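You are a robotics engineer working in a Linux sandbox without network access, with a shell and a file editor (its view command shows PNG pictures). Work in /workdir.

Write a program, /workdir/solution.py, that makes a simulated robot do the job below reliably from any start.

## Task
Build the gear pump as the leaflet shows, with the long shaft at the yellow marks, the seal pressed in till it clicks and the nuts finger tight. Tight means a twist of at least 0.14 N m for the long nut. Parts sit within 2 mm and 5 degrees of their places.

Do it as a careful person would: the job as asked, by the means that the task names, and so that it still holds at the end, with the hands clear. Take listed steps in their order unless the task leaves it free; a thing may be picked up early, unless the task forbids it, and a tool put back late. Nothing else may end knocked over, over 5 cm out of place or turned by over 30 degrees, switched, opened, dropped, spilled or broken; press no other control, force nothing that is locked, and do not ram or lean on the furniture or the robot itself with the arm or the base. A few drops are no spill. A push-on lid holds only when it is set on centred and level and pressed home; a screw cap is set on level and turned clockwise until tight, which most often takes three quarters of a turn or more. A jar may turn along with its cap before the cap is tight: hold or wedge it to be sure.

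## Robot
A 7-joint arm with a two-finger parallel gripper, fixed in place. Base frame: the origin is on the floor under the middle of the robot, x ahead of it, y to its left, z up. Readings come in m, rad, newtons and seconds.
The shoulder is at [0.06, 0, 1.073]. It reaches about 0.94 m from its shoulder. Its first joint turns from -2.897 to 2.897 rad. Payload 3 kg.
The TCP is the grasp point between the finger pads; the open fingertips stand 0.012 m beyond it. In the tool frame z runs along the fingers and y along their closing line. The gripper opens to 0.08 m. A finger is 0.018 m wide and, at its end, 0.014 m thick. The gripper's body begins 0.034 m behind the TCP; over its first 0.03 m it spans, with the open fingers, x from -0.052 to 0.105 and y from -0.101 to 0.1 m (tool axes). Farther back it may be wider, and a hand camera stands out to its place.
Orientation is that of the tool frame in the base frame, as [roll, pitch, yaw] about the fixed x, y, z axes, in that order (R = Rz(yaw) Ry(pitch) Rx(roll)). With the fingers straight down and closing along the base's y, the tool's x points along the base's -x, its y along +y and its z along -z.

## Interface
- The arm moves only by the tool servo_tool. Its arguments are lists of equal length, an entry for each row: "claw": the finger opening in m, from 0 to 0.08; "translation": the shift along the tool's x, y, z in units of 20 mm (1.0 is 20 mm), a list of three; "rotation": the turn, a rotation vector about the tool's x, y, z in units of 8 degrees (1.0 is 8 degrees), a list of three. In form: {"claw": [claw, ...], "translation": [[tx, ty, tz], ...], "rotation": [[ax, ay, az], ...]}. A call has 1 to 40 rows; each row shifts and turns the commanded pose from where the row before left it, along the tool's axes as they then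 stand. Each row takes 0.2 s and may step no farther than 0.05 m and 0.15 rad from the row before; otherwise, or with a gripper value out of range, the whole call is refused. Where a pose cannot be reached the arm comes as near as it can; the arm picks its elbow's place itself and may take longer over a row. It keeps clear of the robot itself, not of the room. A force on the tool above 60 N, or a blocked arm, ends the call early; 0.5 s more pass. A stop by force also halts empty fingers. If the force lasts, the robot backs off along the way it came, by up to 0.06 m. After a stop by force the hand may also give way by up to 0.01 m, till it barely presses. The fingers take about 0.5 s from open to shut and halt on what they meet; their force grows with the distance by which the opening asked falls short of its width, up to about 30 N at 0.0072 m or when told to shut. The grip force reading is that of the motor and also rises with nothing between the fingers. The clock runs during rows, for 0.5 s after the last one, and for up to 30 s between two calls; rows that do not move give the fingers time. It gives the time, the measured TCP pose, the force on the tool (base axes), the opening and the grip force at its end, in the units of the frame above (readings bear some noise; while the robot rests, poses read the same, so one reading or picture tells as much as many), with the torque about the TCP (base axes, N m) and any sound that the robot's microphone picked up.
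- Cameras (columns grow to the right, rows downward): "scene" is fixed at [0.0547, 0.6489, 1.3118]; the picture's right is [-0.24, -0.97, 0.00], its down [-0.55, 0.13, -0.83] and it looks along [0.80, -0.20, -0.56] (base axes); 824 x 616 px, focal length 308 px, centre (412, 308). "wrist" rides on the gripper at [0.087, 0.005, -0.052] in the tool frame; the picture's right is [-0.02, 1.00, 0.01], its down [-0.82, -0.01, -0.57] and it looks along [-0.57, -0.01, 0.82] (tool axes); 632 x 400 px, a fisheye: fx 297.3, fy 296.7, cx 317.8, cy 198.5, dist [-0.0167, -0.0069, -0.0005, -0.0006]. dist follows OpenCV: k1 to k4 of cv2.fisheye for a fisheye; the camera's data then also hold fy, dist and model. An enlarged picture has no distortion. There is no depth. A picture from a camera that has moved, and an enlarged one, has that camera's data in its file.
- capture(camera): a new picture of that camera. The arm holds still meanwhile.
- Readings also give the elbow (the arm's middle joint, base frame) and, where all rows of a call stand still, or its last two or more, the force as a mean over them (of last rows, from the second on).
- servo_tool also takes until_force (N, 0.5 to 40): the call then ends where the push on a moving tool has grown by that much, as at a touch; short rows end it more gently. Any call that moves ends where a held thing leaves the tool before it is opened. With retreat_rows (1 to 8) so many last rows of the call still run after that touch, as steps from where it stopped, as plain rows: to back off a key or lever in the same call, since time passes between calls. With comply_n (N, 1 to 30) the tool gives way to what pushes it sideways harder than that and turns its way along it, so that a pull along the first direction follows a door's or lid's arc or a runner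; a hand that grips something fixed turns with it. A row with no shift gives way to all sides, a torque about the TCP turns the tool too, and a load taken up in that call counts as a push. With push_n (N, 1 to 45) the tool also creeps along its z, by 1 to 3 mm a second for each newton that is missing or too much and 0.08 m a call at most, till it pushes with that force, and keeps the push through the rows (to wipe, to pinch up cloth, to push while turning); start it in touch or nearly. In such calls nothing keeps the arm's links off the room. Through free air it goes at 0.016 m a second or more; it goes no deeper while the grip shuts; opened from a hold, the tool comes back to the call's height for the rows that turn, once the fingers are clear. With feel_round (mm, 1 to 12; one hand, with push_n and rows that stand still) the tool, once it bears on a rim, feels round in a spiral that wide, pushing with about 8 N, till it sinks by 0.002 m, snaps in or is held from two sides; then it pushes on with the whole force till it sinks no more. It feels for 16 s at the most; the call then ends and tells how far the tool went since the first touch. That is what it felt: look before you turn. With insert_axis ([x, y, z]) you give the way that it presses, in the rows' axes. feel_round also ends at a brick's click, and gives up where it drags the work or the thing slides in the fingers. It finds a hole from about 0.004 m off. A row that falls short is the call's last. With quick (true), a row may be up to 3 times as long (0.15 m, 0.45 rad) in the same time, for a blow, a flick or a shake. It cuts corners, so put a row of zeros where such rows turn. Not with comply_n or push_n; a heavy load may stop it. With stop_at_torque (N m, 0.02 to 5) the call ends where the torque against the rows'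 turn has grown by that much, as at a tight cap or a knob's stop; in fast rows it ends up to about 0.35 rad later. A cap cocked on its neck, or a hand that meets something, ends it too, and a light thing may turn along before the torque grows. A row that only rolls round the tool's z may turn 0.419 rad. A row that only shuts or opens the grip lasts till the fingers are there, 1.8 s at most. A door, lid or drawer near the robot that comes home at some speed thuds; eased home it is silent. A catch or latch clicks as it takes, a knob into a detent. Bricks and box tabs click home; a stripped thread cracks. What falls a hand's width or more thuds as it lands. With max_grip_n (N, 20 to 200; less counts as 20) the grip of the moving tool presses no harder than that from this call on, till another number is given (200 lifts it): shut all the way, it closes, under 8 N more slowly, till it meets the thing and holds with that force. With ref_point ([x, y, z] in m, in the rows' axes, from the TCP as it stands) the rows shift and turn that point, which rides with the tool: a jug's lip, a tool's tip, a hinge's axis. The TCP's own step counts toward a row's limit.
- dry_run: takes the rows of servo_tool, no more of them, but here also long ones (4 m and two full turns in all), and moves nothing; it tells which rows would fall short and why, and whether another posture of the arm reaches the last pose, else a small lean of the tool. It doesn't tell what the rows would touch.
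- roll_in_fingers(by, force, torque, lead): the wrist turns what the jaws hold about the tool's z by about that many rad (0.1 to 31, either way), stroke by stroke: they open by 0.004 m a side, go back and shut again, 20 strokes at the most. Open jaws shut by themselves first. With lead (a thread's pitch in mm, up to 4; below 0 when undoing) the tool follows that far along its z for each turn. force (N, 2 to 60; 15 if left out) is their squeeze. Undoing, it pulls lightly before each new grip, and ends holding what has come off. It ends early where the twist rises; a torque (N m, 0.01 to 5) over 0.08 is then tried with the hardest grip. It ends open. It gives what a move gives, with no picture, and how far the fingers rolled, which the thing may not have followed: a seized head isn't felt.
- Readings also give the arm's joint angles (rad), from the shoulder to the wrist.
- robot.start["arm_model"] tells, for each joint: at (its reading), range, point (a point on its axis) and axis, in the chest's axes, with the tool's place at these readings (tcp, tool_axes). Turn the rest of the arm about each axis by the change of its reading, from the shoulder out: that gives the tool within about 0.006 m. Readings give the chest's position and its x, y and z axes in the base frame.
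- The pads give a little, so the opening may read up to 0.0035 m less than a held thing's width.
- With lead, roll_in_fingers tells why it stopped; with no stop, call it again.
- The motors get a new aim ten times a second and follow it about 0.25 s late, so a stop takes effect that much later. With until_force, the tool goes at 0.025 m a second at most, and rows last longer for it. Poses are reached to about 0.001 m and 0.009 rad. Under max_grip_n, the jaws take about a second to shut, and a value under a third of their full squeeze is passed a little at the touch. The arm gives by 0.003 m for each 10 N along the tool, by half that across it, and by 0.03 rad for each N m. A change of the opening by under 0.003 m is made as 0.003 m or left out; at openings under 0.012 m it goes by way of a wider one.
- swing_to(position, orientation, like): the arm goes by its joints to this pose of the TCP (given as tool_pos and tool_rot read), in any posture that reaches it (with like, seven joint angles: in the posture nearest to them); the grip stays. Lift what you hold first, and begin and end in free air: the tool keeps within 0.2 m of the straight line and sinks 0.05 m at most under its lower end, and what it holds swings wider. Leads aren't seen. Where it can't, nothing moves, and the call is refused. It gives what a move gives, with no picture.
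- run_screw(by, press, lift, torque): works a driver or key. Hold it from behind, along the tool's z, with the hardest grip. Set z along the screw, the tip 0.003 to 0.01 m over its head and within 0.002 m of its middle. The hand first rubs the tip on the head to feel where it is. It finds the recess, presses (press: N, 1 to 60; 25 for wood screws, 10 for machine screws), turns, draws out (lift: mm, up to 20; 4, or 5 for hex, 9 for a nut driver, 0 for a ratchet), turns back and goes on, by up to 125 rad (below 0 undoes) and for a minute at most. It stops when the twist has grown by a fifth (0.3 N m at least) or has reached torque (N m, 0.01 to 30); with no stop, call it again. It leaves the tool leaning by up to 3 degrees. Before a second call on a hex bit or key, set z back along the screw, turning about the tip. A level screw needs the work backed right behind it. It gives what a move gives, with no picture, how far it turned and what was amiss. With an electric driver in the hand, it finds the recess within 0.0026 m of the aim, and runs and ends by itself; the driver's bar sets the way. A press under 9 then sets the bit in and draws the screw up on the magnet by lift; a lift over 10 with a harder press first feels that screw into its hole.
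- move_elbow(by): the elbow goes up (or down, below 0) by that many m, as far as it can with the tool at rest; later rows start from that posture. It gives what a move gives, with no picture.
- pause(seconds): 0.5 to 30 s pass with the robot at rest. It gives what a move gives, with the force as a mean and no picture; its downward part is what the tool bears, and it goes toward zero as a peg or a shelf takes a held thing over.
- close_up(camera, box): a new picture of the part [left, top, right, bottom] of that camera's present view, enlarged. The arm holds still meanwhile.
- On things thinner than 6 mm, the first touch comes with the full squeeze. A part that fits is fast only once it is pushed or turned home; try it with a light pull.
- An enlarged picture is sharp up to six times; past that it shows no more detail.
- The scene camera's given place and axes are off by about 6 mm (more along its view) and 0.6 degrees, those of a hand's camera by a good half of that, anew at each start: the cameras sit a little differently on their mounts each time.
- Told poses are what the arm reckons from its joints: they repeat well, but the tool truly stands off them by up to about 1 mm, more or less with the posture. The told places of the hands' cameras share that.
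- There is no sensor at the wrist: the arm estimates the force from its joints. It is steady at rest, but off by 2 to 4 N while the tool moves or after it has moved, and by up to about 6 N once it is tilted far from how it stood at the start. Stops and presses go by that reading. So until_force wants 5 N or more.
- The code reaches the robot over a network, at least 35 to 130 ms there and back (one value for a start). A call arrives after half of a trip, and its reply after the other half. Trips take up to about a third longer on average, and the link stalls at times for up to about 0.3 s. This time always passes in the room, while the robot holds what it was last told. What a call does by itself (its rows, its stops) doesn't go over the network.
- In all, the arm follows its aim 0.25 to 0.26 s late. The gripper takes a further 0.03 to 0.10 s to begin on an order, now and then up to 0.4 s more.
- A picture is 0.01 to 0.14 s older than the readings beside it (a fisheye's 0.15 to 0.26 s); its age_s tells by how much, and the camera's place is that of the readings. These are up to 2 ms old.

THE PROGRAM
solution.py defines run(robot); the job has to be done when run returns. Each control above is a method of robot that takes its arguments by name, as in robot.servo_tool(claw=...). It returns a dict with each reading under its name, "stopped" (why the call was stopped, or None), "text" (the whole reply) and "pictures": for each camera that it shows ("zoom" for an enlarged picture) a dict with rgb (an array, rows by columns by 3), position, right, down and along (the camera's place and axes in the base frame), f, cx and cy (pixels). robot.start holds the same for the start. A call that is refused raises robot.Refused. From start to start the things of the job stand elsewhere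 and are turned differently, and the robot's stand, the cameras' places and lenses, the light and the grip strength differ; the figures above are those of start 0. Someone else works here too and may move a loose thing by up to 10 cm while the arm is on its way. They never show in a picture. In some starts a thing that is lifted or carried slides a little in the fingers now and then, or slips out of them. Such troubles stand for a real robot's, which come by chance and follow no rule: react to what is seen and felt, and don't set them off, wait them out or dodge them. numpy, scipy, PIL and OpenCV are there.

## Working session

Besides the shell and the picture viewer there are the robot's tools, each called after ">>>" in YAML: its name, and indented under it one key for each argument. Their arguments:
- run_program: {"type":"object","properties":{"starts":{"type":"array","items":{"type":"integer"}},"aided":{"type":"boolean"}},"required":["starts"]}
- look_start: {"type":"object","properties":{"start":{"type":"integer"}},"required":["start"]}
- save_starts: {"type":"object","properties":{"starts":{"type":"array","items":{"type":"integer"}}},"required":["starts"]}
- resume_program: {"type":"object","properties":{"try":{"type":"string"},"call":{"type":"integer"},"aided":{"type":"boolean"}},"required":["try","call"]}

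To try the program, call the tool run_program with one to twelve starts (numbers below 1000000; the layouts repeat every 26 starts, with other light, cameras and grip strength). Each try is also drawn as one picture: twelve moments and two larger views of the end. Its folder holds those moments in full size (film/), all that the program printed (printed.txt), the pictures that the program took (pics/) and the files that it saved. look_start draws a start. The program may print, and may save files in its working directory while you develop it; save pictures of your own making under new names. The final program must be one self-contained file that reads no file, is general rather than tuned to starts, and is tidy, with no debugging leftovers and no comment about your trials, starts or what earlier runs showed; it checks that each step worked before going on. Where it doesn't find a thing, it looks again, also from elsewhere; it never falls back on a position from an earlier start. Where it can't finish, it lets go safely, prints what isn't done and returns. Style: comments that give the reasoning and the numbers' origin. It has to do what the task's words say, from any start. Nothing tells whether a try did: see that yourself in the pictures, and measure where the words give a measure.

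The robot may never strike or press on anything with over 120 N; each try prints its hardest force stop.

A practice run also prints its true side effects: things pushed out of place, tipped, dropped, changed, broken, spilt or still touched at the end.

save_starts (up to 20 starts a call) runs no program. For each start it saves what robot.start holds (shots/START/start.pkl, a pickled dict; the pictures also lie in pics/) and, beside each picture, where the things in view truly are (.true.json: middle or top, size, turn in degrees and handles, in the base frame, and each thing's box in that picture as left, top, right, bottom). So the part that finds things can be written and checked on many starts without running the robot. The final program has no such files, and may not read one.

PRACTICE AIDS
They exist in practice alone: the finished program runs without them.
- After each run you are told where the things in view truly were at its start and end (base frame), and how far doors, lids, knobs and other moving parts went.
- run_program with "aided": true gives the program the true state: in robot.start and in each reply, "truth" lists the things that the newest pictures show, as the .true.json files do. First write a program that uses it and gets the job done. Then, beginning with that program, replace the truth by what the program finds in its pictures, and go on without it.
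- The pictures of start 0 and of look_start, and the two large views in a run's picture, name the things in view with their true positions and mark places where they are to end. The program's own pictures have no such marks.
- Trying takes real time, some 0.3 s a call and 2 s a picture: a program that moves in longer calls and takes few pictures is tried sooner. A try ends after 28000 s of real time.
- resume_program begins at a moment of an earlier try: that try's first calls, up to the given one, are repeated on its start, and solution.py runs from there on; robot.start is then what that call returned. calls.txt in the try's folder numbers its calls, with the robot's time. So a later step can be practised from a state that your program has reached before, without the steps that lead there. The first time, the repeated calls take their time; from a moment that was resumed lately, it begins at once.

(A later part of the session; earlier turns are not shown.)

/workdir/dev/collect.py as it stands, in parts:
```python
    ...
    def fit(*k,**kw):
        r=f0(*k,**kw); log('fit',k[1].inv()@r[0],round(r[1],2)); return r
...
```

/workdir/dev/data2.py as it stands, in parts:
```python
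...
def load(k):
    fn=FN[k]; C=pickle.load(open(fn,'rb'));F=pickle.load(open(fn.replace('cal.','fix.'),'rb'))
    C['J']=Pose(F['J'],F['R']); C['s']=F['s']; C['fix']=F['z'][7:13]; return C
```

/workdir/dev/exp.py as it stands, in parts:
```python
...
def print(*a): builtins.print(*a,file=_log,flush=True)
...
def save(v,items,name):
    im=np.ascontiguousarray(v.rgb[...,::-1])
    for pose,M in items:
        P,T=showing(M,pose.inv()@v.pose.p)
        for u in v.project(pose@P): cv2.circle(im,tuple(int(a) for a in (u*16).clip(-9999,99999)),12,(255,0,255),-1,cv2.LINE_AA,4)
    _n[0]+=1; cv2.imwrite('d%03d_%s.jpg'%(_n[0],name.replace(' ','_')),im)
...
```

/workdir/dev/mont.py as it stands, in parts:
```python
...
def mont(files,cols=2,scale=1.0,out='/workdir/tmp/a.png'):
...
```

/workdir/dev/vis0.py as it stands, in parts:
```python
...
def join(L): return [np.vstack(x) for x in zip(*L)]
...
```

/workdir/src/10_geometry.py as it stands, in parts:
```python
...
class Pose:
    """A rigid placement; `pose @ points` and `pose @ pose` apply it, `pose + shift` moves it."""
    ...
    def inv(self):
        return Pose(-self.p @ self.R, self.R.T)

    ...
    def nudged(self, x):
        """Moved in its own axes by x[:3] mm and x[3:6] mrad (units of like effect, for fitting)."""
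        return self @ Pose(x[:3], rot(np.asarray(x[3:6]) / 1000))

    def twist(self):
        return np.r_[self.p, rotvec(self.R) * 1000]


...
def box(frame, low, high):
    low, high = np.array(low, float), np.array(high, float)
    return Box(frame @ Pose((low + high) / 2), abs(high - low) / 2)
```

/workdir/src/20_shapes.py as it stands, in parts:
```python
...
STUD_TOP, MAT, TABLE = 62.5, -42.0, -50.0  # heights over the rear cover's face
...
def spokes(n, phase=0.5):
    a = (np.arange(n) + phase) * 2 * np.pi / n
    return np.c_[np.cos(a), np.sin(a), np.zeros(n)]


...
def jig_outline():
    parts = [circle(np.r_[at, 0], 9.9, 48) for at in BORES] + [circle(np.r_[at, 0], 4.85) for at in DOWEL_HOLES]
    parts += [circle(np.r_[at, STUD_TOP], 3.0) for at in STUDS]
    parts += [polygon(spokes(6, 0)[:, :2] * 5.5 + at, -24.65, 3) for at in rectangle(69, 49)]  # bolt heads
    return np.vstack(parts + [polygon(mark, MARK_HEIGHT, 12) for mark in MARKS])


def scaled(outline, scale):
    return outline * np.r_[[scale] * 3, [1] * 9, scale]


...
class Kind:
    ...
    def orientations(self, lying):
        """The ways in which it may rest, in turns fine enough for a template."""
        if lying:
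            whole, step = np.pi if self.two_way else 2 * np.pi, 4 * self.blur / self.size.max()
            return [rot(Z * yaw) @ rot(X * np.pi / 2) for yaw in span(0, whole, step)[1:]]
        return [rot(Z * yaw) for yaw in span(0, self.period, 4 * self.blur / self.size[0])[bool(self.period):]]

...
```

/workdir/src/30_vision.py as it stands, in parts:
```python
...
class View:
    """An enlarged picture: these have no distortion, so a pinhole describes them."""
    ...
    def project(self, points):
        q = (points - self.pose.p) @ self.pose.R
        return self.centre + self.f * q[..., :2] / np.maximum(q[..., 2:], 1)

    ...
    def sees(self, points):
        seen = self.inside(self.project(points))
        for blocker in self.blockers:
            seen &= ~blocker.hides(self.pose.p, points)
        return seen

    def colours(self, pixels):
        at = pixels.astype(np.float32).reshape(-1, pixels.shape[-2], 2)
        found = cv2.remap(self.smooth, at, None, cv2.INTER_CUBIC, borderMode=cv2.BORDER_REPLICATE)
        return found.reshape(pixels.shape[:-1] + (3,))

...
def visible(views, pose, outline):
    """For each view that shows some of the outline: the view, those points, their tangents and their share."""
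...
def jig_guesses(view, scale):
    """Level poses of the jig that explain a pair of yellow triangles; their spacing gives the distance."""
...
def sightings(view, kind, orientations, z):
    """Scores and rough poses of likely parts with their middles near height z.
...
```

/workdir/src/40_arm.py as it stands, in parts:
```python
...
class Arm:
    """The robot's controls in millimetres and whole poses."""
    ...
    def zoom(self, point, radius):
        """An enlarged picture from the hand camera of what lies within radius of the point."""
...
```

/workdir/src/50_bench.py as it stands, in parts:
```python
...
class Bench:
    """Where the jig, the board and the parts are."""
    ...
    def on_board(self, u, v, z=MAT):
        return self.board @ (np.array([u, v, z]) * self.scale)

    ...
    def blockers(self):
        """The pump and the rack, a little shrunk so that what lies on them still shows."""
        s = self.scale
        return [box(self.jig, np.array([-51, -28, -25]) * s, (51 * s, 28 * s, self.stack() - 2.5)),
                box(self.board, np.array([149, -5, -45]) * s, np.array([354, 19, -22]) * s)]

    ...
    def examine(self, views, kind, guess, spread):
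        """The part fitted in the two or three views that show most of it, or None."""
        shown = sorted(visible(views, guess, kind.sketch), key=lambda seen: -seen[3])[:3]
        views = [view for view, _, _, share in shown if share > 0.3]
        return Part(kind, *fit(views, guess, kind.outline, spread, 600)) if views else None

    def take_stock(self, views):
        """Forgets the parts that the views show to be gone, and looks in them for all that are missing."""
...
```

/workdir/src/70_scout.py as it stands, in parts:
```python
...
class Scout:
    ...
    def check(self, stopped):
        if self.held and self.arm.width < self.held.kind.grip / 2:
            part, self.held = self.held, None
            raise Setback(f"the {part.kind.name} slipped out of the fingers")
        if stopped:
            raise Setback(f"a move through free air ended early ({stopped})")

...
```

```bash
cd /workdir && cat src/50_bench.py src/70_scout.py dev/hook0.py dev/collect.py
```

```text
# ------------------------------------------------------------------ what is on the bench

# The board with what is built onto it, in the frame of a jig that stands in its place there. A prism is:
# u, v, its turn, its two half sides, the radius by which it is grown all round, and the height of its top.
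MAT_PRISM = (0, -96, 0, 398, 159, 0, MAT)
FIXTURES = ([(251.5, 7, 0, 104, 13, 0, -21)]  # the rack
            + [(u + side, 12, 0, 3.5, 18, 0, -34) for u in (-175, -315) for side in (-24, 24)]  # rails under the plates
            + [(u, -184, 0, 0, 0, 7, -34) for u in (-329, -277, -226, -174)])  # pegs under the washers
JIG_PRISMS = [(0, 0, 0, 80, 60, 0, -24.5), (0, 0, 0, 52, 29, 0, 0)] + [(*at, 0, 0, 0, 4, STUD_TOP) for at in STUDS]
GOOD_MATCH = 0.33  # right outlines give 0.4 to 0.9, wrong ones and bare ground less than 0.3


@dataclass(eq=False)
class Part:
    kind: Kind
    pose: Pose
    match: float = 1.0

    def corners(self):
        """Points on the rims of its bulk."""
        rim = np.c_[rectangle(1, 1), np.zeros(4)] if self.kind.slab else spokes(12)
        return self.pose @ np.vstack([(rim + Z * end) * size / 2 + Z * z for z, size in self.kind.solids for end in (1, -1)])

    def prisms(self):
        R = self.pose.R
        for z, size in self.kind.solids:
            x, y, middle = self.pose @ (Z * z)
            if self.kind.slab:
                yaw = heading(R[:, 0])
                half = abs(rot(-Z * yaw) @ R) @ size / 2
                yield x, y, yaw, half[0], half[1], 0, middle + half[2]
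            else:
                r, half, upright, level = size[0] / 2, size[2] / 2, abs(R[2, 2]), norm(R[:2, 2])
                yield x, y, heading(R[:, 2]), half * level, r - r * upright, r * upright, middle + half * upright + r * level

    def overlaps(self, other):
        """Whether two sightings cannot both be true."""
        small, large = sorted((self, other), key=lambda part: part.kind.size[0])
        if small.kind.size[0] < 0.5 * large.kind.size[0] and "gear" not in large.kind.name and not large.kind.slab:
            return norm(small.pose.p[:2] - large.pose.p[:2]) < large.kind.size[0] / 2
        return (abs(large.pose.inv() @ small.pose.p) < large.kind.size / 2 + (0, 0, 25)).all()


class Relief:
    """The top surface of everything on the table, as upright prisms."""

    def __init__(self, prisms, board, table):
        self.prisms, self.board, self.table = np.array(prisms), board, table

    def gaps(self, points, prisms):
        x, y, yaw, half_x, half_y, radius, _ = prisms.T
        dx, dy = points[:, :1] - x, points[:, 1:2] - y
        along, across = dx * np.cos(yaw) + dy * np.sin(yaw), dy * np.cos(yaw) - dx * np.sin(yaw)
        return np.hypot((abs(along) - half_x).clip(0), (abs(across) - half_y).clip(0)) - radius

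    def depth(self, points, margin):
        """How far the points must rise to clear all that stands within margin of them; below 0 they are clear."""
        near = self.gaps(points.mean(0)[None], self.prisms)[0] < norm(np.ptp(points[:, :2], axis=0)) + margin
        prisms = self.prisms[near]
        tops = np.where(self.gaps(points, prisms) <= margin, prisms[:, 6], self.table).max(1, initial=self.table)
        # Behind the mat, room is left for the leaflet: a card 250 mm high that leans back by 29 degrees.
        leaflet = (((self.board.inv() @ points)[:, 1] + margin - 85) / 0.55).clip(0, 260)
        return (np.maximum(tops, self.table + leaflet) - points[:, 2]).max()


class Bench:
    """Where the jig, the board and the parts are."""

    def __init__(self, jig, scale):
        self.jig, self.board, self.scale = jig, jig, scale
        self.kinds = {kind.name: kind.at_scale(scale) for kind in KINDS}
        self.loose, self.fitted = [], []

    def on_board(self, u, v, z=MAT):
        return self.board @ (np.array([u, v, z]) * self.scale)

    def on_jig(self, place, z):
        return self.jig @ Pose(np.r_[place, z] * self.scale)

    def placed(self, frame, prisms):
        for u, v, yaw, *sizes, top in prisms:
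            x, y, z = frame @ (np.array([u, v, top]) * self.scale)
            yield (x, y, yaw + heading(frame.R[:, 0]), *np.array(sizes) * self.scale, z)

    def relief(self, without=None):
        prisms = [*self.placed(self.board, [MAT_PRISM] + FIXTURES), *self.placed(self.jig, JIG_PRISMS)]
        prisms += [prism for part in self.loose + self.fitted if part is not without for prism in part.prisms()]
        return Relief(prisms, self.board, self.on_board(0, 0, TABLE)[2])

    def stack(self):
        """The height of the pump's top face over the rear cover's."""
        return sum(part.kind.height for part in self.fitted if part.kind.slab)

    def blockers(self):
        """The pump and the rack, a little shrunk so that what lies on them still shows."""
        s = self.scale
        return [box(self.jig, np.array([-51, -28, -25]) * s, (51 * s, 28 * s, self.stack() - 2.5)),
                box(self.board, np.array([149, -5, -45]) * s, np.array([354, 19, -22]) * s)]

    def move_jig(self, pose):
        for part in self.fitted:
            part.pose = pose @ self.jig.inv() @ part.pose
        self.jig = pose

    def missing(self, kind):
        needed = sum(name == kind.name for name, *_ in STEPS)
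        return needed - sum(part.kind is kind for part in self.loose + self.fitted)

    def examine(self, views, kind, guess, spread):
        """The part fitted in the two or three views that show most of it, or None."""
        shown = sorted(visible(views, guess, kind.sketch), key=lambda seen: -seen[3])[:3]
        views = [view for view, _, _, share in shown if share > 0.3]
        return Part(kind, *fit(views, guess, kind.outline, spread, 600)) if views else None

    def take_stock(self, views):
        """Forgets the parts that the views show to be gone, and looks in them for all that are missing."""
        for part in list(self.loose):
            seen = self.examine(views, part.kind, part.pose, (1, 1, 1, 20, 20, 20))
            if seen and seen.match < 0.6 * part.match:
                self.loose.remove(part)
        kinds = [kind for kind in self.kinds.values() if self.missing(kind) > 0]
        # Slabs come first, since their holes pass for small parts; a part is upright unless none is found so.
        self.admit([part for kind in kinds if kind.slab for part in self.candidates(views, kind, False)], GOOD_MATCH)
        small = [kind for kind in kinds if not kind.slab]
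        found = [part for kind in small for part in self.candidates(views, kind, False)]
        self.admit(found, 1.5 * GOOD_MATCH)
        found += [part for kind in small if self.missing(kind) > 0 for part in self.candidates(views, kind, True)]
        self.admit(found, GOOD_MATCH)

    def candidates(self, views, kind, lying):
        z = self.on_board(0, 0)[2] + kind.size[1 if lying else 2] / 2
        orientations, parts, tried = kind.orientations(lying), [], []
        for _, pose in sorted((seen for view in views for seen in sightings(view, kind, orientations, z)), key=lambda seen: -seen[0]):
            if len(tried) == 2 * self.missing(kind) + 4:
                break
            if self.vacant(Part(kind, pose)) and sum(norm(pose.p - p) < kind.size[1] / 2 for p in tried) < 1:
                tried.append(pose.p)
                # It may lie on the table, the mat or a peg, 8 mm apart in height, or tilt over the mat's edge.
                shift = np.hypot(1.5 * kind.blur, 6 * pose.R[2])
                parts.append(self.examine(views, kind, pose, np.r_[shift, [min(200, 4000 / kind.height)] * 2, 80]))
        return [part for part in parts if part]

    def vacant(self, part):
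        in_pump = (abs(self.jig.inv() @ part.pose.p) < (52 * self.scale, 29 * self.scale, np.inf)).all()
        if in_pump and part.pose.p[2] < self.jig.p[2] + self.stack():
            return False
        return not any(part.overlaps(other) for other in self.loose)

    def admit(self, parts, least):
        for part in sorted(parts, key=lambda part: -part.match):
            if part.match > least and self.missing(part.kind) > 0 and self.vacant(part):
                self.loose.append(part)


# ------------------------------------------------------------------ getting about and looking


class Scout:
    """Carries the hand through free air, and keeps the bench's model true with the hand's camera."""

    def __init__(self, arm):
        self.arm, self.bench = arm, None
        self.held = None  # the part in the fingers, with its pose in the tool's frame

    def check(self, stopped):
        if self.held and self.arm.width < self.held.kind.grip / 2:
            part, self.held = self.held, None
            raise Setback(f"the {part.kind.name} slipped out of the fingers")
        if stopped:
            raise Setback(f"a move through free air ended early ({stopped})")

    def load(self):
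        """The points of the hand and of what it holds, in the tool's frame."""
        points = hand_points(self.arm.width)
        return np.r_[points, self.held.corners()] if self.held else points

    def raised(self, pose, level):
        return pose + Z * max(0, level - (pose @ self.load())[:, 2].min())

    def rise(self, pose):
        """Straight up, slowly at first, so that a part leaves its hole or the fingers a part without a jerk."""
        arm, way = self.arm, pose.p[2] - self.arm.aim.p[2]
        if way > 1:
            heights = [h for h in np.cumsum([3, 6, 10, 15] + [25] * 20) if h < way] + [way]
            self.check(arm.follow([arm.aim + Z * h for h in heights]))

    def travel(self, goal):
        """Up, and across to the goal or to above it."""
        arm, relief = self.arm, self.bench.relief()
        for room in (12, 25, 45, 75, 120):
            start, end = (self.raised(pose, relief.prisms[:, 6].max() + room) for pose in (arm.aim, goal))
            first, last = arm.posture(start), arm.posture(end)
            if last is None:
                continue
            path = np.linspace(arm.joints if first is None else first, last, 25)[1:]
            if all(relief.depth(arm.kinematics(joints)[0] @ self.load(), 8) < -9 for joints in path):
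                self.rise(start)
                self.check(arm.swing(end, last))
                return
        raise Setback("there is no clear way for the hand")

    def look(self, point, radius):
        view = self.arm.zoom(point, radius)
        view.blockers += self.bench.blockers()
        return view

    def perch(self, eye):
        """Puts the camera at eye, looking down with the open fingers 30 degrees off on the robot's side."""
        arm = self.arm
        for turn in (0, -0.15, -0.3, -0.45, -0.6, -0.9, 0.5):
            R = down(heading(self.bench.board.R[:, 1]) + turn, 0.42)
            pose = Pose(eye - R @ arm.mount.p, R)
            if arm.posture(pose) is not None:
                self.travel(pose)
                return arm.jaws(80)
        raise Setback("the camera cannot be brought there")

    def find_jig(self):
        """Looks out and down from shoulder height, first the way the hand stands, then to either side."""
        arm, scale = self.arm, 0.96  # the middle of the kits' sizes
        ahead = heading(arm.pose.p - arm.shoulder)
        arm.move(arm.aim + Z * max(0, arm.shoulder[2] - arm.aim.p[2]), claw=80)
        for reach, turn in itertools.product((480, 560), (0, 0.6, -0.6, 1.2, -1.2)):
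            pose = Pose(arm.shoulder, rot(Z * (ahead + turn))) @ Pose((reach, 0, 50), down(np.pi, 0.15))
            joints = arm.posture(pose)
            if joints is None or arm.swing(pose, joints):
                continue
            arm.rest()
            rgb, tried = arm.robot.capture(camera="wrist")["pictures"]["wrist"]["rgb"], []
            for patch in yellow_patches(rgb, 12):
                if len(tried) < 6 and all(norm(patch.mean(0) - pixel) > 25 for pixel in tried):
                    tried.append(patch.mean(0))
                    view = arm.zoom(arm.camera.p + 450 * arm.sight(tried[-1]), 140)
                    for guess in jig_guesses(view, scale):
                        jig, quality = fit([view], guess, scaled(jig_outline(), scale), (4, 4, 8, 15, 15, 30), 2000)
                        # A drawing of the jig has no studs that stand up, and matches far less well.
                        if quality > 0.55 and norm(jig.p - arm.shoulder) < 1000:
                            return jig, scale
        raise Trouble("the jig with its yellow marks was not found")

    def calibrate(self):
        """Finds the jig, the kit's scale and the camera's true place from views all round the jig."""
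        arm, outline, sightings = self.arm, jig_outline(), []
        rough, scale = self.find_jig()
        jig, state, anchors = rough, np.r_[np.zeros(12), 100 * scale], outline[::9, :3]

        def errors(x):
            points = rough.nudged(x) @ (anchors * x[12] / 100)
            for view, _ in sightings:
                view.pose = view.told.nudged(x[6:12])
            misses = [(view.project(points) - pixels).ravel() * 200 / view.f for view, pixels in sightings]
            return np.concatenate(misses + [x[6:12] * 0.05, [(x[12] - 96) * 0.05]])  # weak priors for the first views

        side, back = np.pi / 2, 2.9
        for yaw, pitch, distance in ((0, 0, 330), (0, 0, 220), (0, -0.3, 260), (-side, 0, 330), (-side, 0, 220),
                                     (-side, 0.4, 220), (side, 0, 330), (side, 0.4, 220), (side, 0, 220),
                                     (back, 0.6, 280), (back, 0.6, 200)):
            pose = arm.facing(jig.p, down(heading(-jig.R[:, 1]) + yaw, pitch), distance)
            if arm.posture(pose) is None:
                continue
            self.bench = Bench(jig, scale)
            self.travel(pose)
            arm.rest()
            view = arm.zoom(jig.p + Z * 10, 90)
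            guesses = [jig, *itertools.islice(jig_guesses(view, scale), 2)]
            seen, quality = max((fit([view], guess, scaled(outline, scale), (3, 3, 3, 12, 12, 20)) for guess in guesses),
                                key=lambda result: result[1])
            if quality > 0.5:
                sightings.append((view, view.project(seen @ (anchors * scale))))
                solution = least_squares(errors, state, loss="cauchy" if len(sightings) > 7 else "linear", f_scale=0.15)
                state = solution.x
                jig, arm.correction, scale = rough.nudged(state), state[6:12], state[12] / 100
        if len(sightings) < 5 or solution.fun.std() > 1:
            raise Trouble("the views of the jig do not agree")
        self.bench = Bench(jig, scale)

    def survey(self, columns, shift=0):
        """Pictures of strips across the board, each from above it and from the next strip toward the middle."""
        bench, views = self.bench, []
        stands = {u: (u, u - 190 * np.sign(u - 1)) for u in columns}
        for stand in sorted(set(itertools.chain(*stands.values()))):
            self.perch(bench.on_board(stand, shift - 95, MAT + 400))
            views += [self.look(bench.on_board(u, v), 120 * bench.scale) for u in columns if stand in stands[u] for v in (-205, 10)]
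        bench.take_stock(views)


import pickle,builtins,time,traceback
np.set_printoptions(precision=2,suppress=True,linewidth=200,legacy='1.25')
Pose.__repr__=lambda s:str(s.twist())
_log=open('log.txt','w')
def log(*a): builtins.print(*a,file=_log,flush=True)
def run(robot):
    D=[];T={}
    cu=robot.close_up; cap=robot.capture
    class R:
        def __getattr__(s,n): return getattr(robot,n)
        def close_up(s,**k):
            r=cu(**k); p=dict(r['pictures']['zoom']); p['png']=cv2.imencode('.png',p.pop('rgb'))[1]; p['width']=a.width; D.append(p)
            for t in r.get('truth',[]): T[(t['name'],tuple(t['centre']))]=t
            return r
        def capture(s,**k):
            r=cap(**k); log('capture',a.pose.p)
            for t in r.get('truth',[]): T[(t['name'],tuple(t['centre']))]=t
            return r
    for t in robot.start['truth']: T[(t['name'],tuple(t['centre']))]=t
    a=Arm(R(),robot.start); s=Scout(a)
    global fit,least_squares
    f0=fit; l0=least_squares
    def fit(*k,**kw):
        r=f0(*k,**kw); log('fit',k[1].inv()@r[0],round(r[1],2)); return r
    def least_squares(*k,**kw):
        r=l0(*k,**kw); log('ls',a.reply['t'],r.x,r.fun.std()); return r
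    s.calibrate(); n=len(D)
    Bench.take_stock=lambda *k:None
    s.survey([-380,-190,0,190,380]); b=s.bench
    for u in (330,130,-60):
        s.travel(a.facing(b.on_board(u,-130),down(heading(b.board.R[:,1]),.6),200)); a.rest(); a.robot.capture(camera='wrist')
    st=dict(robot.start); st['pictures']={'wrist':st['pictures']['wrist']}
    pickle.dump(dict(D=D[n:],T=list(T.values()),J=b.jig.twist(),s=b.scale,fix=a.correction,start=st),open('survey.pkl','wb'))
```

```bash
cd /workdir && ls runs/025_start130/pics | head -100 | tr '\n' ' '; echo; cat runs/025_start130/pics/$(ls runs/025_start130/pics | grep json | tail -1); echo; tail -3 runs/025_start130/log.txt; cat dev/lib.py dev/data2.py dev/det.py dev/mont.py dev/show.sh dev/py; nproc; free -g
```

```text
000_scene.json 000_scene.png 000_wrist.json 000_wrist.png 004_wrist.json 004_wrist.png 005_zoom.json 005_zoom.png 009_zoom.json 009_zoom.png 012_zoom.json 012_zoom.png 016_zoom.json 016_zoom.png 020_zoom.json 020_zoom.png 023_zoom.json 023_zoom.png 027_zoom.json 027_zoom.png 031_zoom.json 031_zoom.png 034_zoom.json 034_zoom.png 038_zoom.json 038_zoom.png 041_zoom.json 041_zoom.png 045_zoom.json 045_zoom.png 046_zoom.json 046_zoom.png 049_zoom.json 049_zoom.png 050_zoom.json 050_zoom.png 051_zoom.json 051_zoom.png 052_zoom.json 052_zoom.png 056_zoom.json 056_zoom.png 057_zoom.json 057_zoom.png 058_zoom.json 058_zoom.png 059_zoom.json 059_zoom.png 060_zoom.json 060_zoom.png 061_zoom.json 061_zoom.png 065_zoom.json 065_zoom.png 066_zoom.json 066_zoom.png 067_zoom.json 067_zoom.png 068_zoom.json 068_zoom.png 069_zoom.json 069_zoom.png 070_zoom.json 070_zoom.png 073_zoom.json 073_zoom.png 074_zoom.json 074_zoom.png 
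{"position": [0.8451, 0.1211, 1.1499], "right": [0.3592, -0.9333, -0.0015], "down": [-0.9099, -0.3505, 0.2217], "along": [-0.2074, -0.0782, -0.9751], "f": 874.8, "cx": 414.3, "cy": 703.3, "age_s": 0.235}
fit [ 0.17  0.2  -0.12  1.86  0.08  2.8 ] 0.87
fit [0.13 0.25 0.04 1.88 0.1  3.8 ] 0.87
ls 39.8 [  9.26  11.48 -20.17  -6.82  -1.12  -0.46  -0.95  -1.53   0.69   7.78   2.52   2.66 100.12] 0.19392498197859193
import glob,pickle,time,sys,base64
for _f in sorted(glob.glob('/workdir/src/[1-9]*.py')): exec(compile(open(_f).read(),_f,'exec'))
from mont import mont
np.set_printoptions(precision=2,suppress=True,linewidth=200)
Pose.__repr__=lambda s:str(s.twist())
def unpack(p,fix):
    p=dict(p)
    if 'rgb' not in p: p['rgb']=cv2.imdecode(p['png'],1)
    return View(p,fix)
def draw(v,items,k=1,crop=None):
    im=cv2.resize(np.ascontiguousarray(v.rgb[...,::-1]),None,fx=k,fy=k,interpolation=cv2.INTER_CUBIC); U=[]
    for pose,M in items:
        P,T=showing(M,pose.inv()@v.pose.p)
        for u in v.proj(pose@P) if 0 else v.project(pose@P):
            U.append((u+.5)*k-.5); cv2.circle(im,tuple(int(a) for a in (U[-1]*16).clip(-9999,99999)),9,(255,0,255),-1,cv2.LINE_AA,4)
    if crop and U:
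        U=np.array(U); c=(U.max(0)+U.min(0))/2; h=np.ptp(U,axis=0).max()*.65; z=crop/2/h
        im=cv2.warpAffine(im,np.array([[z,0,crop/2-z*c[0]],[0,z,crop/2-z*c[1]]]),(crop,crop),flags=cv2.INTER_AREA)
    return im
NAMES={'journal bush':'bush','dowel pin':'dowel','gear housing':'housing','pump front cover':'cover','thick washer':'washer','shaft seal':'seal','long nut':'nut','side plate':'side plate','drive gear':'drive gear','idler gear':'idler gear'}
import sys; sys.path.insert(0,'/workdir/dev')
from lib import *
FN={int(f.split('start')[1].split('/')[0])%26:f for f in sorted(glob.glob('/workdir/runs/00[789]*/cal.pkl'))}
def load(k):
    fn=FN[k]; C=pickle.load(open(fn,'rb'));F=pickle.load(open(fn.replace('cal.','fix.'),'rb'))
    C['J']=Pose(F['J'],F['R']); C['s']=F['s']; C['fix']=F['z'][7:13]; return C
from data2 import *
def check(b,T,J):
    out=[]; used=set()
    for t in T:
        if t['name'] not in NAMES: continue
        n=NAMES[t['name']]; c=np.array(t['centre'])*1000
        L=sorted([p for p in b.loose if p.kind.name==n],key=lambda p:norm(p.pose.p-c))
        if L and norm(L[0].pose.p-c)<8:
            p=L[0]; used.add(id(p)); tl=np.degrees(np.arccos(min(1,abs(p.pose.axis[2]))))
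            bad=norm(p.pose.p-c)>2 or abs(tl-min(t['tilt'],180-t['tilt']))>4
            out.append('%s%.0f'%(n[:2],p.match*100)+('!(%.1f,%.0f/%d)'%(norm(p.pose.p-c),tl,t['tilt']) if bad else ''))
        else: out.append('MISS:%s%s/%d'%(n,(J.inv()@c).round(),t['tilt']))
    for p in b.loose:
        if id(p) not in used: out.append('FALSE:%s%.0f%s'%(p.kind.name,p.match*100,(J.inv()@p.pose.p).round()))
    return ' '.join(sorted(out))
if __name__=='__main__':
  for k in map(int,sys.argv[1:]):
    C=load(k); J=C['J']; b=Bench(J,C['s']); V=[unpack(d['pic'],C['fix']) for d in C['D'] if d['tag'] in('tile',)]
    for v in V: v.blockers=b.blockers()
    t=time.time(); b.take_stock(V); print(k,'%.0fs'%(time.time()-t),check(b,C['T'],J))
import cv2,sys,numpy as np,os
def mont(files,cols=2,scale=1.0,out='/workdir/tmp/a.png'):
    ims=[]
    for f in files:
        im=cv2.imread(f) if isinstance(f,str) else f
        if scale!=1: im=cv2.resize(im,None,fx=scale,fy=scale,interpolation=cv2.INTER_AREA if scale<1 else cv2.INTER_CUBIC)
        if isinstance(f,str): cv2.putText(im,os.path.basename(f)[:-4],(4,14),0,.45,(0,255,255),1)
        ims.append(im)
    H=max(i.shape[0] for i in ims);W=max(i.shape[1] for i in ims)
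    rows=-(-len(ims)//cols)
    M=np.zeros((rows*H,cols*W,3),np.uint8)
    for k,i in enumerate(ims): M[k//cols*H:k//cols*H+i.shape[0],k%cols*W:k%cols*W+i.shape[1]]=i
    cv2.imwrite(out,M)
if __name__=='__main__':
    mont(sys.argv[4:],int(sys.argv[2]),float(sys.argv[3]),'/workdir/tmp/%s.png'%sys.argv[1])
#!/bin/bash
cd /workdir; d=$(ls -d runs/* | tail -1); echo $d; tail -1 $d/calls.txt; sed 's/  */ /g; s/\. / /g; s/\.\]/]/g' $d/log.txt; python3 dev/mont.py a ${1:-6} ${2:-.48} $d/d0*.jpg
#!/bin/bash
cd /workdir; PYTHONPATH=$PYTHONPATH:/workdir/dev python3 "$@" 2>&1 | sed 's/  */ /g; s/\. / /g; s/\.\]/]/g; s/np.float64//g; s/\[ /[/g'
2
               total        used        free      shared  buff/cache   available
Mem:               3           0           3           0           0           3
Swap:              0           0           0
```

```bash
cd /workdir && cat > dev/data3.py <<'E'
from data2 import *
import json,os
def pic(f):
    p=json.load(open(f[:-4]+'.json')); p['rgb']=cv2.imread(f)[...,::-1].copy(); return p
def load3(st):
    d='/workdir/runs/025_start%d/'%st
    Zs=sorted(glob.glob(d+'pics/*zoom.png'))
    x=np.array([l for l in open(d+'log.txt') if l.startswith('ls')][-1].split('[')[1].split(']')[0].split(),float)
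    fix,s=x[6:12],x[12]/100
    C=load(st%26 if st%26!=16 else 0)
    if not os.path.exists(d+'J.npy'):
        V=[View(pic(f),fix) for f in Zs[-24:-20]]
        g=[g for v in V for g in jig_guesses(v,s)][0]
        J,q=fit(V[-1:],g,scaled(jig_outline(),s),(4,4,8,15,15,30),2000)
        J,q=fit(V,J,scaled(jig_outline(),s),(2,2,2,10,10,10),2000); print('jig',q)
        np.save(d+'J.npy',J.twist())
    J=Pose().nudged(np.load(d+'J.npy'))
    b=Bench(J,s); a=Arm(None,C['start'])
    V=[View(pic(f),fix) for f in Zs[-20:]]
    for v in V:
        pose=v.told@a.mount.inv(); gap=41
        for side in (1,-1):
            v.blockers+=[box(pose,(-9,side*gap,-6),(9,side*(gap+13),12)),box(pose,(-10,side*(gap+2),-34),(10,side*(gap+23),-6))]
        v.blockers.append(box(pose,(-17,-101,-90),(17,101,-34)))
        v.blockers+=b.blockers()
    T=[]
    if st%26!=16:
      for t in C['T']:
        t=dict(t); t['centre']=J@(C['J'].inv()@(np.array(t['centre'])*1000))/1000; T.append(t)
    return b,V,T,C
if __name__=='__main__':
    from det import check
    for st in map(int,sys.argv[1:]):
        b,V,T,C=load3(st); t=time.time(); b.take_stock(V); print(st,st%26,'s %.3f %.3f'%(b.scale,C['s']),'%.0fs'%(time.time()-t),check(b,T,b.jig),flush=True)
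E
dev/py dev/data3.py 130 133 134 140 142 143 > tmp/o1 & dev/py dev/data3.py 144 146 149 150 152 154 > tmp/o2; wait; cat tmp/o1 tmp/o2
```

```text
jig 0.8125102124183007
130 0 s 1.001 0.999 29s FALSE:dowel49[-32 -231 -42] FALSE:nut71[285 -239 -35] FALSE:nut78[216 -201 -35] FALSE:nut80[236 -109 -35] MISS:dowel[295 -15 -17]/0 bu78!(2.1,1/0) bu83!(2.8,1/0) co78!(2.0,1/0) do62!(2.7,2/0) dr68 ho91 id68 nu76 se82 si86 si87 wa53 wa55 wa56!(1.7,9/0) wa57
jig 0.7533879697712418
133 3 s 0.937 0.935 24s FALSE:dowel57[201 -108 0] FALSE:nut79[302 -105 -33] FALSE:nut81[249 -132 -32] FALSE:nut84[204 -110 -32] FALSE:washer46[-73 -4 -32] FALSE:washer65[279 -9 -20] MISS:dowel[247 27 -14]/0 MISS:washer[-161 -171 -28]/0 MISS:washer[-211 -171 -28]/0 bu68 bu81!(3.8,2/0) co66 do58!(3.2,3/0) dr62!(2.6,0/0) ho74 id63!(2.4,0/0) nu76 se69!(2.5,0/0) si82!(2.4,0/0) si85!(2.3,0/0) wa47 wa53!(1.2,5/0)
jig 0.8749157475490197
134 4 s 0.985 0.988 25s FALSE:nut74[270 -239 -35] FALSE:nut77[372 -203 -34] FALSE:nut81[198 -107 -34] bu85 bu86 co78 do57 do63!(2.6,2/0) dr68 ho89 id71!(2.1,0/0) nu81 se84!(2.2,1/0) si88 si88 wa51!(2.2,15/0) wa56 wa62!(2.1,12/0) wa67
jig 0.8514808006535949
140 10 s 0.971 0.977 22s FALSE:nut78[259 -198 -36] FALSE:nut80[281 -135 -35] FALSE:nut82[338 -110 -36] bu68!(2.9,12/0) bu77 co80 do57 do71 dr65 ho85 id68 nu79 se83!(2.2,1/0) si84!(2.6,1/0) si86!(2.1,1/0) wa56!(2.2,2/0) wa59!(2.0,3/0) wa62!(2.6,2/0) wa65
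jig 0.8332592933006535
142 12 s 0.943 0.939 25s FALSE:dowel47[-30 -218 -41] FALSE:nut65[237 -187 -32] FALSE:nut70[370 -190 -32] MISS:dowel[338 -4 -18]/0 bu76 bu76!(0.7,5/0) co74 do62 dr62 ho88 id59 nu70!(1.0,6/0) nu78!(1.4,5/0) se74 si80 si84 wa50!(0.9,5/0) wa50!(2.8,10/0) wa53!(1.5,15/0) wa53!(1.7,11/0)
jig 0.8641697303921568
143 13 s 0.998 0.998 31s FALSE:dowel63[88 132 -41] FALSE:nut73[335 -139 -35] FALSE:nut74[262 -235 -35] FALSE:nut76[200 -213 -35] MISS:dowel[336 6 -18]/0 bu81 bu82 co79 do75!(2.6,6/0) dr69 ho89 id72 nu84 se83 si89 si89 wa60 wa62 wa65!(1.4,12/0) wa65!(1.6,4/0)
jig 0.7997497957516341
144 14 s 0.956 0.957 27s FALSE:dowel47[-30 -222 -42] FALSE:nut77[250 -115 -33] FALSE:nut81[346 -118 -33] MISS:dowel[266 6 -17]/0 bu79 bu79!(1.0,7/0) co70 do59!(2.2,4/0) dr68 ho89 id68 nu75 nu76 se81 si84 si85 wa52!(1.3,18/0) wa60 wa60!(1.8,9/0) wa61
jig 0.8184461805555555
146 16 s 0.964 0.999 24s FALSE:bush78[10 -211 -34] FALSE:bush83[317 -160 -34] FALSE:cover80[-382 -141 -30] FALSE:dowel68[325 7 -18] FALSE:dowel76[269 7 -18] FALSE:drive gear69[157 7 -2] FALSE:housing85[-57 -160 -31] FALSE:idler gear72[213 7 -13] FALSE:nut74[233 -209 -34] FALSE:nut74[305 -250 -42] FALSE:nut77[153 -254 -42] FALSE:nut79[346 -199 -35] FALSE:seal85[281 -90 -36] FALSE:side plate84[-169 12 -31] FALSE:side plate85[-304 12 -31] FALSE:washer57[-167 -176 -32] FALSE:washer62[-319 -177 -31] FALSE:washer67[-219 -177 -31] FALSE:washer67[-267 -176 -30]
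jig 0.8524509803921568
149 19 s 0.933 0.933 22s FALSE:nut80[293 -114 -32] FALSE:nut84[257 -120 -33] bu65 bu69 co79 do57 do58 dr66 ho84 id67 nu73 nu84!(0.8,7/0) se77 si85 si86 wa55 wa55 wa58 wa62
jig 0.8568499795751634
150 20 s 0.978 0.978 30s FALSE:bush57[180 21 -36] FALSE:dowel43[-26 -224 -34] FALSE:nut71[409 -163 -42] FALSE:nut73[285 -211 -35] FALSE:nut73[323 -183 -35] MISS:bush[246 -253 -39]/30 MISS:dowel[274 -13 -17]/0 bu82 co76!(2.0,15/15) do63!(2.1,1/0) dr68!(2.0,1/0) ho86 id68 nu74!(1.4,8/0) se83 si85 si87 wa60 wa62 wa64!(0.9,10/0) wa65
jig 0.8512867647058824
152 22 s 0.995 0.995 23s FALSE:nut74[291 -233 -34] FALSE:nut79[205 -218 -34] FALSE:nut81[348 -181 -35] bu84!(2.3,1/0) bu87 co81!(2.1,1/0) do64 do74 dr69 ho87!(2.1,0/0) id74 nu77!(2.3,1/0) se87 si87 si88 wa64 wa67 wa67 wa68!(2.8,5/0)
jig 0.8532169117647059
154 24 s 0.931 0.931 22s FALSE:nut45[282 -105 -32] FALSE:nut76[273 -105 -32] FALSE:nut76[310 -224 -32] FALSE:nut78[199 -205 -32] MISS:nut[130 -249 -41]/90 bu76 bu80!(2.1,1/0) co72 do63 do74 dr70 ho86 id69 se87 si86 si86 wa61 wa63 wa64 wa67
```

```bash
cd /workdir && cat > tmp/t.py <<'E'
from data3 import *
ims=[]
for st,name,p in ((130,'dowel',(295,-15,-17)),(133,'dowel',(247,27,-14)),(133,'washer',(-161,-171,-28)),(143,'dowel',(336,6,-18)),(150,'bush',(246,-253,-39)),(154,'nut',(130,-249,-41)),(130,'dowel',(-32,-231,-42))):
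    b,V,T,C=load3(st); k=b.kinds[name]; P=b.jig@Pose(p)
    vs=[s for s in visible(V,P,k.sketch)]
    r=b.examine(V,k,P,(2,2,3,100,100,80))
    sc=[max([s for s,q in sightings(v[0],k,k.orientations(False),b.on_board(0,0)[2]+k.size[2]/2) if norm(q.p-P.p)<10],default=0) for v in vs]
    al=sorted([s for v in V for s,q in sightings(v,k,k.orientations(False),b.on_board(0,0)[2]+k.size[2]/2)])[::-1]
    print(st,name,len(vs),np.round(sc,2),np.round(al[:20],2),r.match,b.jig.inv()@r.pose)
    for v in (vs*3)[:3]:
        v=v[0]; c=v.project(P.p).astype(int); im=np.pad(v.rgb[...,::-1],((80,80),(80,80),(0,0)))[c[1]:c[1]+160,c[0]:c[0]+160]; ims.append(im)
print(V[0].size,V[0].f)
mont(ims,6,1.4)
E
dev/py tmp/t.py
```

```text
130 dowel 4 [0.47 0.48 0.48 0.46] [0.71 0.71 0.71 0.7 0.7 0.7 0.69 0.69 0.65 0.64 0.63 0.6 0.6 0.6 0.58 0.56 0.56 0.55 0.54 0.54] 0.5635860016439177 [295.11 -12.77 -17.88 11.99 2.8 6.86]
133 dowel 4 [0.42 0.46 0.42 0.44] [0.7 0.7 0.69 0.69 0.66 0.61 0.56 0.55 0.55 0.54 0.52 0.52 0.51 0.51 0.5 0.5 0.46 0.46 0.46 0.45] 0.48562721209711657 [248.49 25.07 -16.85 -12.62 -7.93 0 ]
133 washer 2 [0.57 0 ] [0.6 0.57 0.57 0.57 0.56 0.55 0.55 0.54 0.54 0.53 0.53 0.53 0.52 0.52 0.52 0.52 0.52 0.51 0.51 0.51] 0.471143641731877 [-160.91 -171.63 -29.35 70.99 25 -8.05]
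143 dowel 3 [0.4 0.43 0.54] [0.69 0.68 0.68 0.67 0.64 0.64 0.62 0.6 0.59 0.58 0.57 0.57 0.57 0.57 0.57 0.56 0.54 0.54 0.52 0.48] 0.6346885461761848 [336.11 6.85 -17.88 7.03 -0.28 -0.37]
150 bush 4 [0.38 0.4 0.42 0.41] [0.75 0.72 0.72 0.69 0.69 0.66 0.59 0.52 0.51 0.51 0.51 0.51 0.51 0.5 0.5 0.5 0.5 0.49 0.49 0.48] 0.581619083817913 [246.68 -253.46 -39.81 457.49 62.63 3.41]
154 nut 2 [0 0.15] [0.77 0.73 0.73 0.72 0.72 0.71 0.71 0.7 0.69 0.64 0.64 0.62 0.62 0.6 0.6 0.6 0.6 0.6 0.59 0.59] 0.2749801670258043 [126.05 -242.22 -40.95 -65.53 20.85 42.02]
130 dowel 2 [0 0] [0.71 0.71 0.71 0.7 0.7 0.7 0.69 0.69 0.65 0.64 0.63 0.6 0.6 0.6 0.58 0.56 0.56 0.55 0.54 0.54] 0.40239786913128595 [-31.46 -232.35 -46.13 -250.6 -116.53 -3.61]
[632 632] 1047.1
```

View /workdir/tmp/a.png

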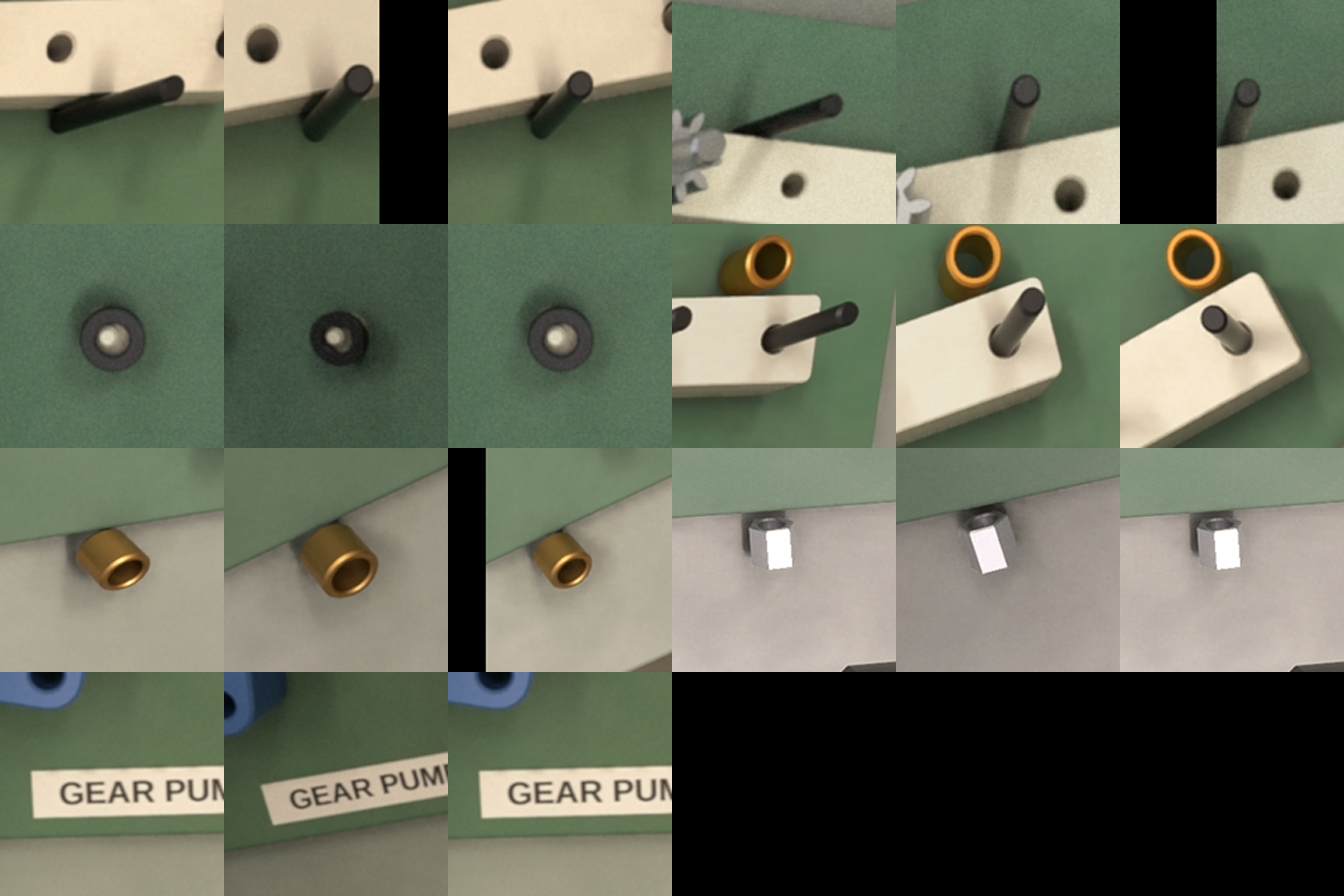

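```bash
cd /workdir && cat > tmp/t.py <<'E'
from data3 import *
for st in (130,133,134,140,142,143,144,149,150,152,154):
    b,V,T,C=load3(st); out={}
    for t in T:
        if t['name'] not in NAMES: continue
        k=b.kinds[NAMES[t['name']]]
        if k.slab or k.name in out or t['tilt']>5 or 'idler' in k.name: continue
        p=b.examine(V,k,Pose(np.array(t['centre'])*1000),(2,2,2,30,30,300))
        r={'bush':7.6,'seal':8.5,'washer':6.7,'nut':5.6}.get(k.name,0)*b.scale
        P=p.pose@(spokes(12)*r if r else np.linspace(0,.45,12)[:,None]*Z*k.height)
        out[k.name]=np.median(np.vstack([v.colours(v.project(P)) for v in V if v.sees(P).all()]),0)
    for n,q in (('mat',(100,-100,MAT)),('tab',(100,-275,TABLE)),('rack',(250,7,-21))):
        P=b.on_board(*q)[None]; out[n]=np.median(np.vstack([v.colours(v.project(P)) for v in V if v.sees(P).all()]),0)
    print(st,' '.join('%s%s'%(n[:3],out[n].round().astype(int)) for n in sorted(out)))
E
dev/py tmp/t.py
```

```text
130 bus[87 62 22] dow[29 32 24] dri[115 117 97] mat[94 115 81] nut[71 84 63] rac[217 197 167] sea[137 55 26] tab[154 151 128] was[40 38 38]
133 bus[67 50 22] dow[53 50 45] dri[94 97 87] mat[83 108 84] nut[77 82 73] rac[217 207 178] sea[123 58 34] tab[126 124 112] was[39 38 40]
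134 bus[111 88 43] dow[43 50 42] dri[123 142 117] mat[135 179 138] nut[174 188 172] rac[253 254 240] sea[179 88 60] tab[173 187 165] was[54 59 57]
140 bus[58 50 17] dow[70 67 61] dri[114 120 107] mat[108 130 111] nut[117 125 115] rac[228 216 206] sea[184 75 63] tab[178 174 164] was[45 46 47]
142 bus[120 92 50] dow[65 64 58] dri[121 131 116] mat[97 122 97] nut[69 85 72] rac[224 223 198] sea[145 69 49] tab[136 139 129] was[41 43 42]
143 bus[135 93 39] dow[77 70 60] dri[124 128 111] mat[100 126 94] nut[149 146 139] rac[233 217 187] sea[160 82 49] tab[155 150 135] was[49 48 49]
144 bus[156 108 69] dow[56 56 55] dri[124 136 125] mat[103 132 110] nut[86 99 90] rac[254 254 254] sea[190 96 57] tab[139 145 144] was[40 42 44]
149 bus[100 80 46] dow[32 39 30] dri[93 111 97] mat[97 133 109] nut[77 100 88] rac[202 219 206] sea[120 70 48] tab[127 146 132] was[36 42 45]
150 bus[118 87 47] dow[33 36 29] dri[132 132 117] mat[117 137 108] nut[73 88 73] rac[254 235 211] sea[157 76 46] tab[172 166 150] was[45 44 45]
152 bus[99 73 39] dow[83 68 63] dri[135 125 109] mat[140 146 122] nut[111 109 95] rac[254 232 227] sea[232 104 97] tab[214 187 179] was[71 62 66]
154 bus[77 58 35] dow[85 78 69] dri[150 146 135] mat[111 125 106] rac[238 216 217] sea[201 88 72] tab[154 147 139] was[65 61 64]
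```

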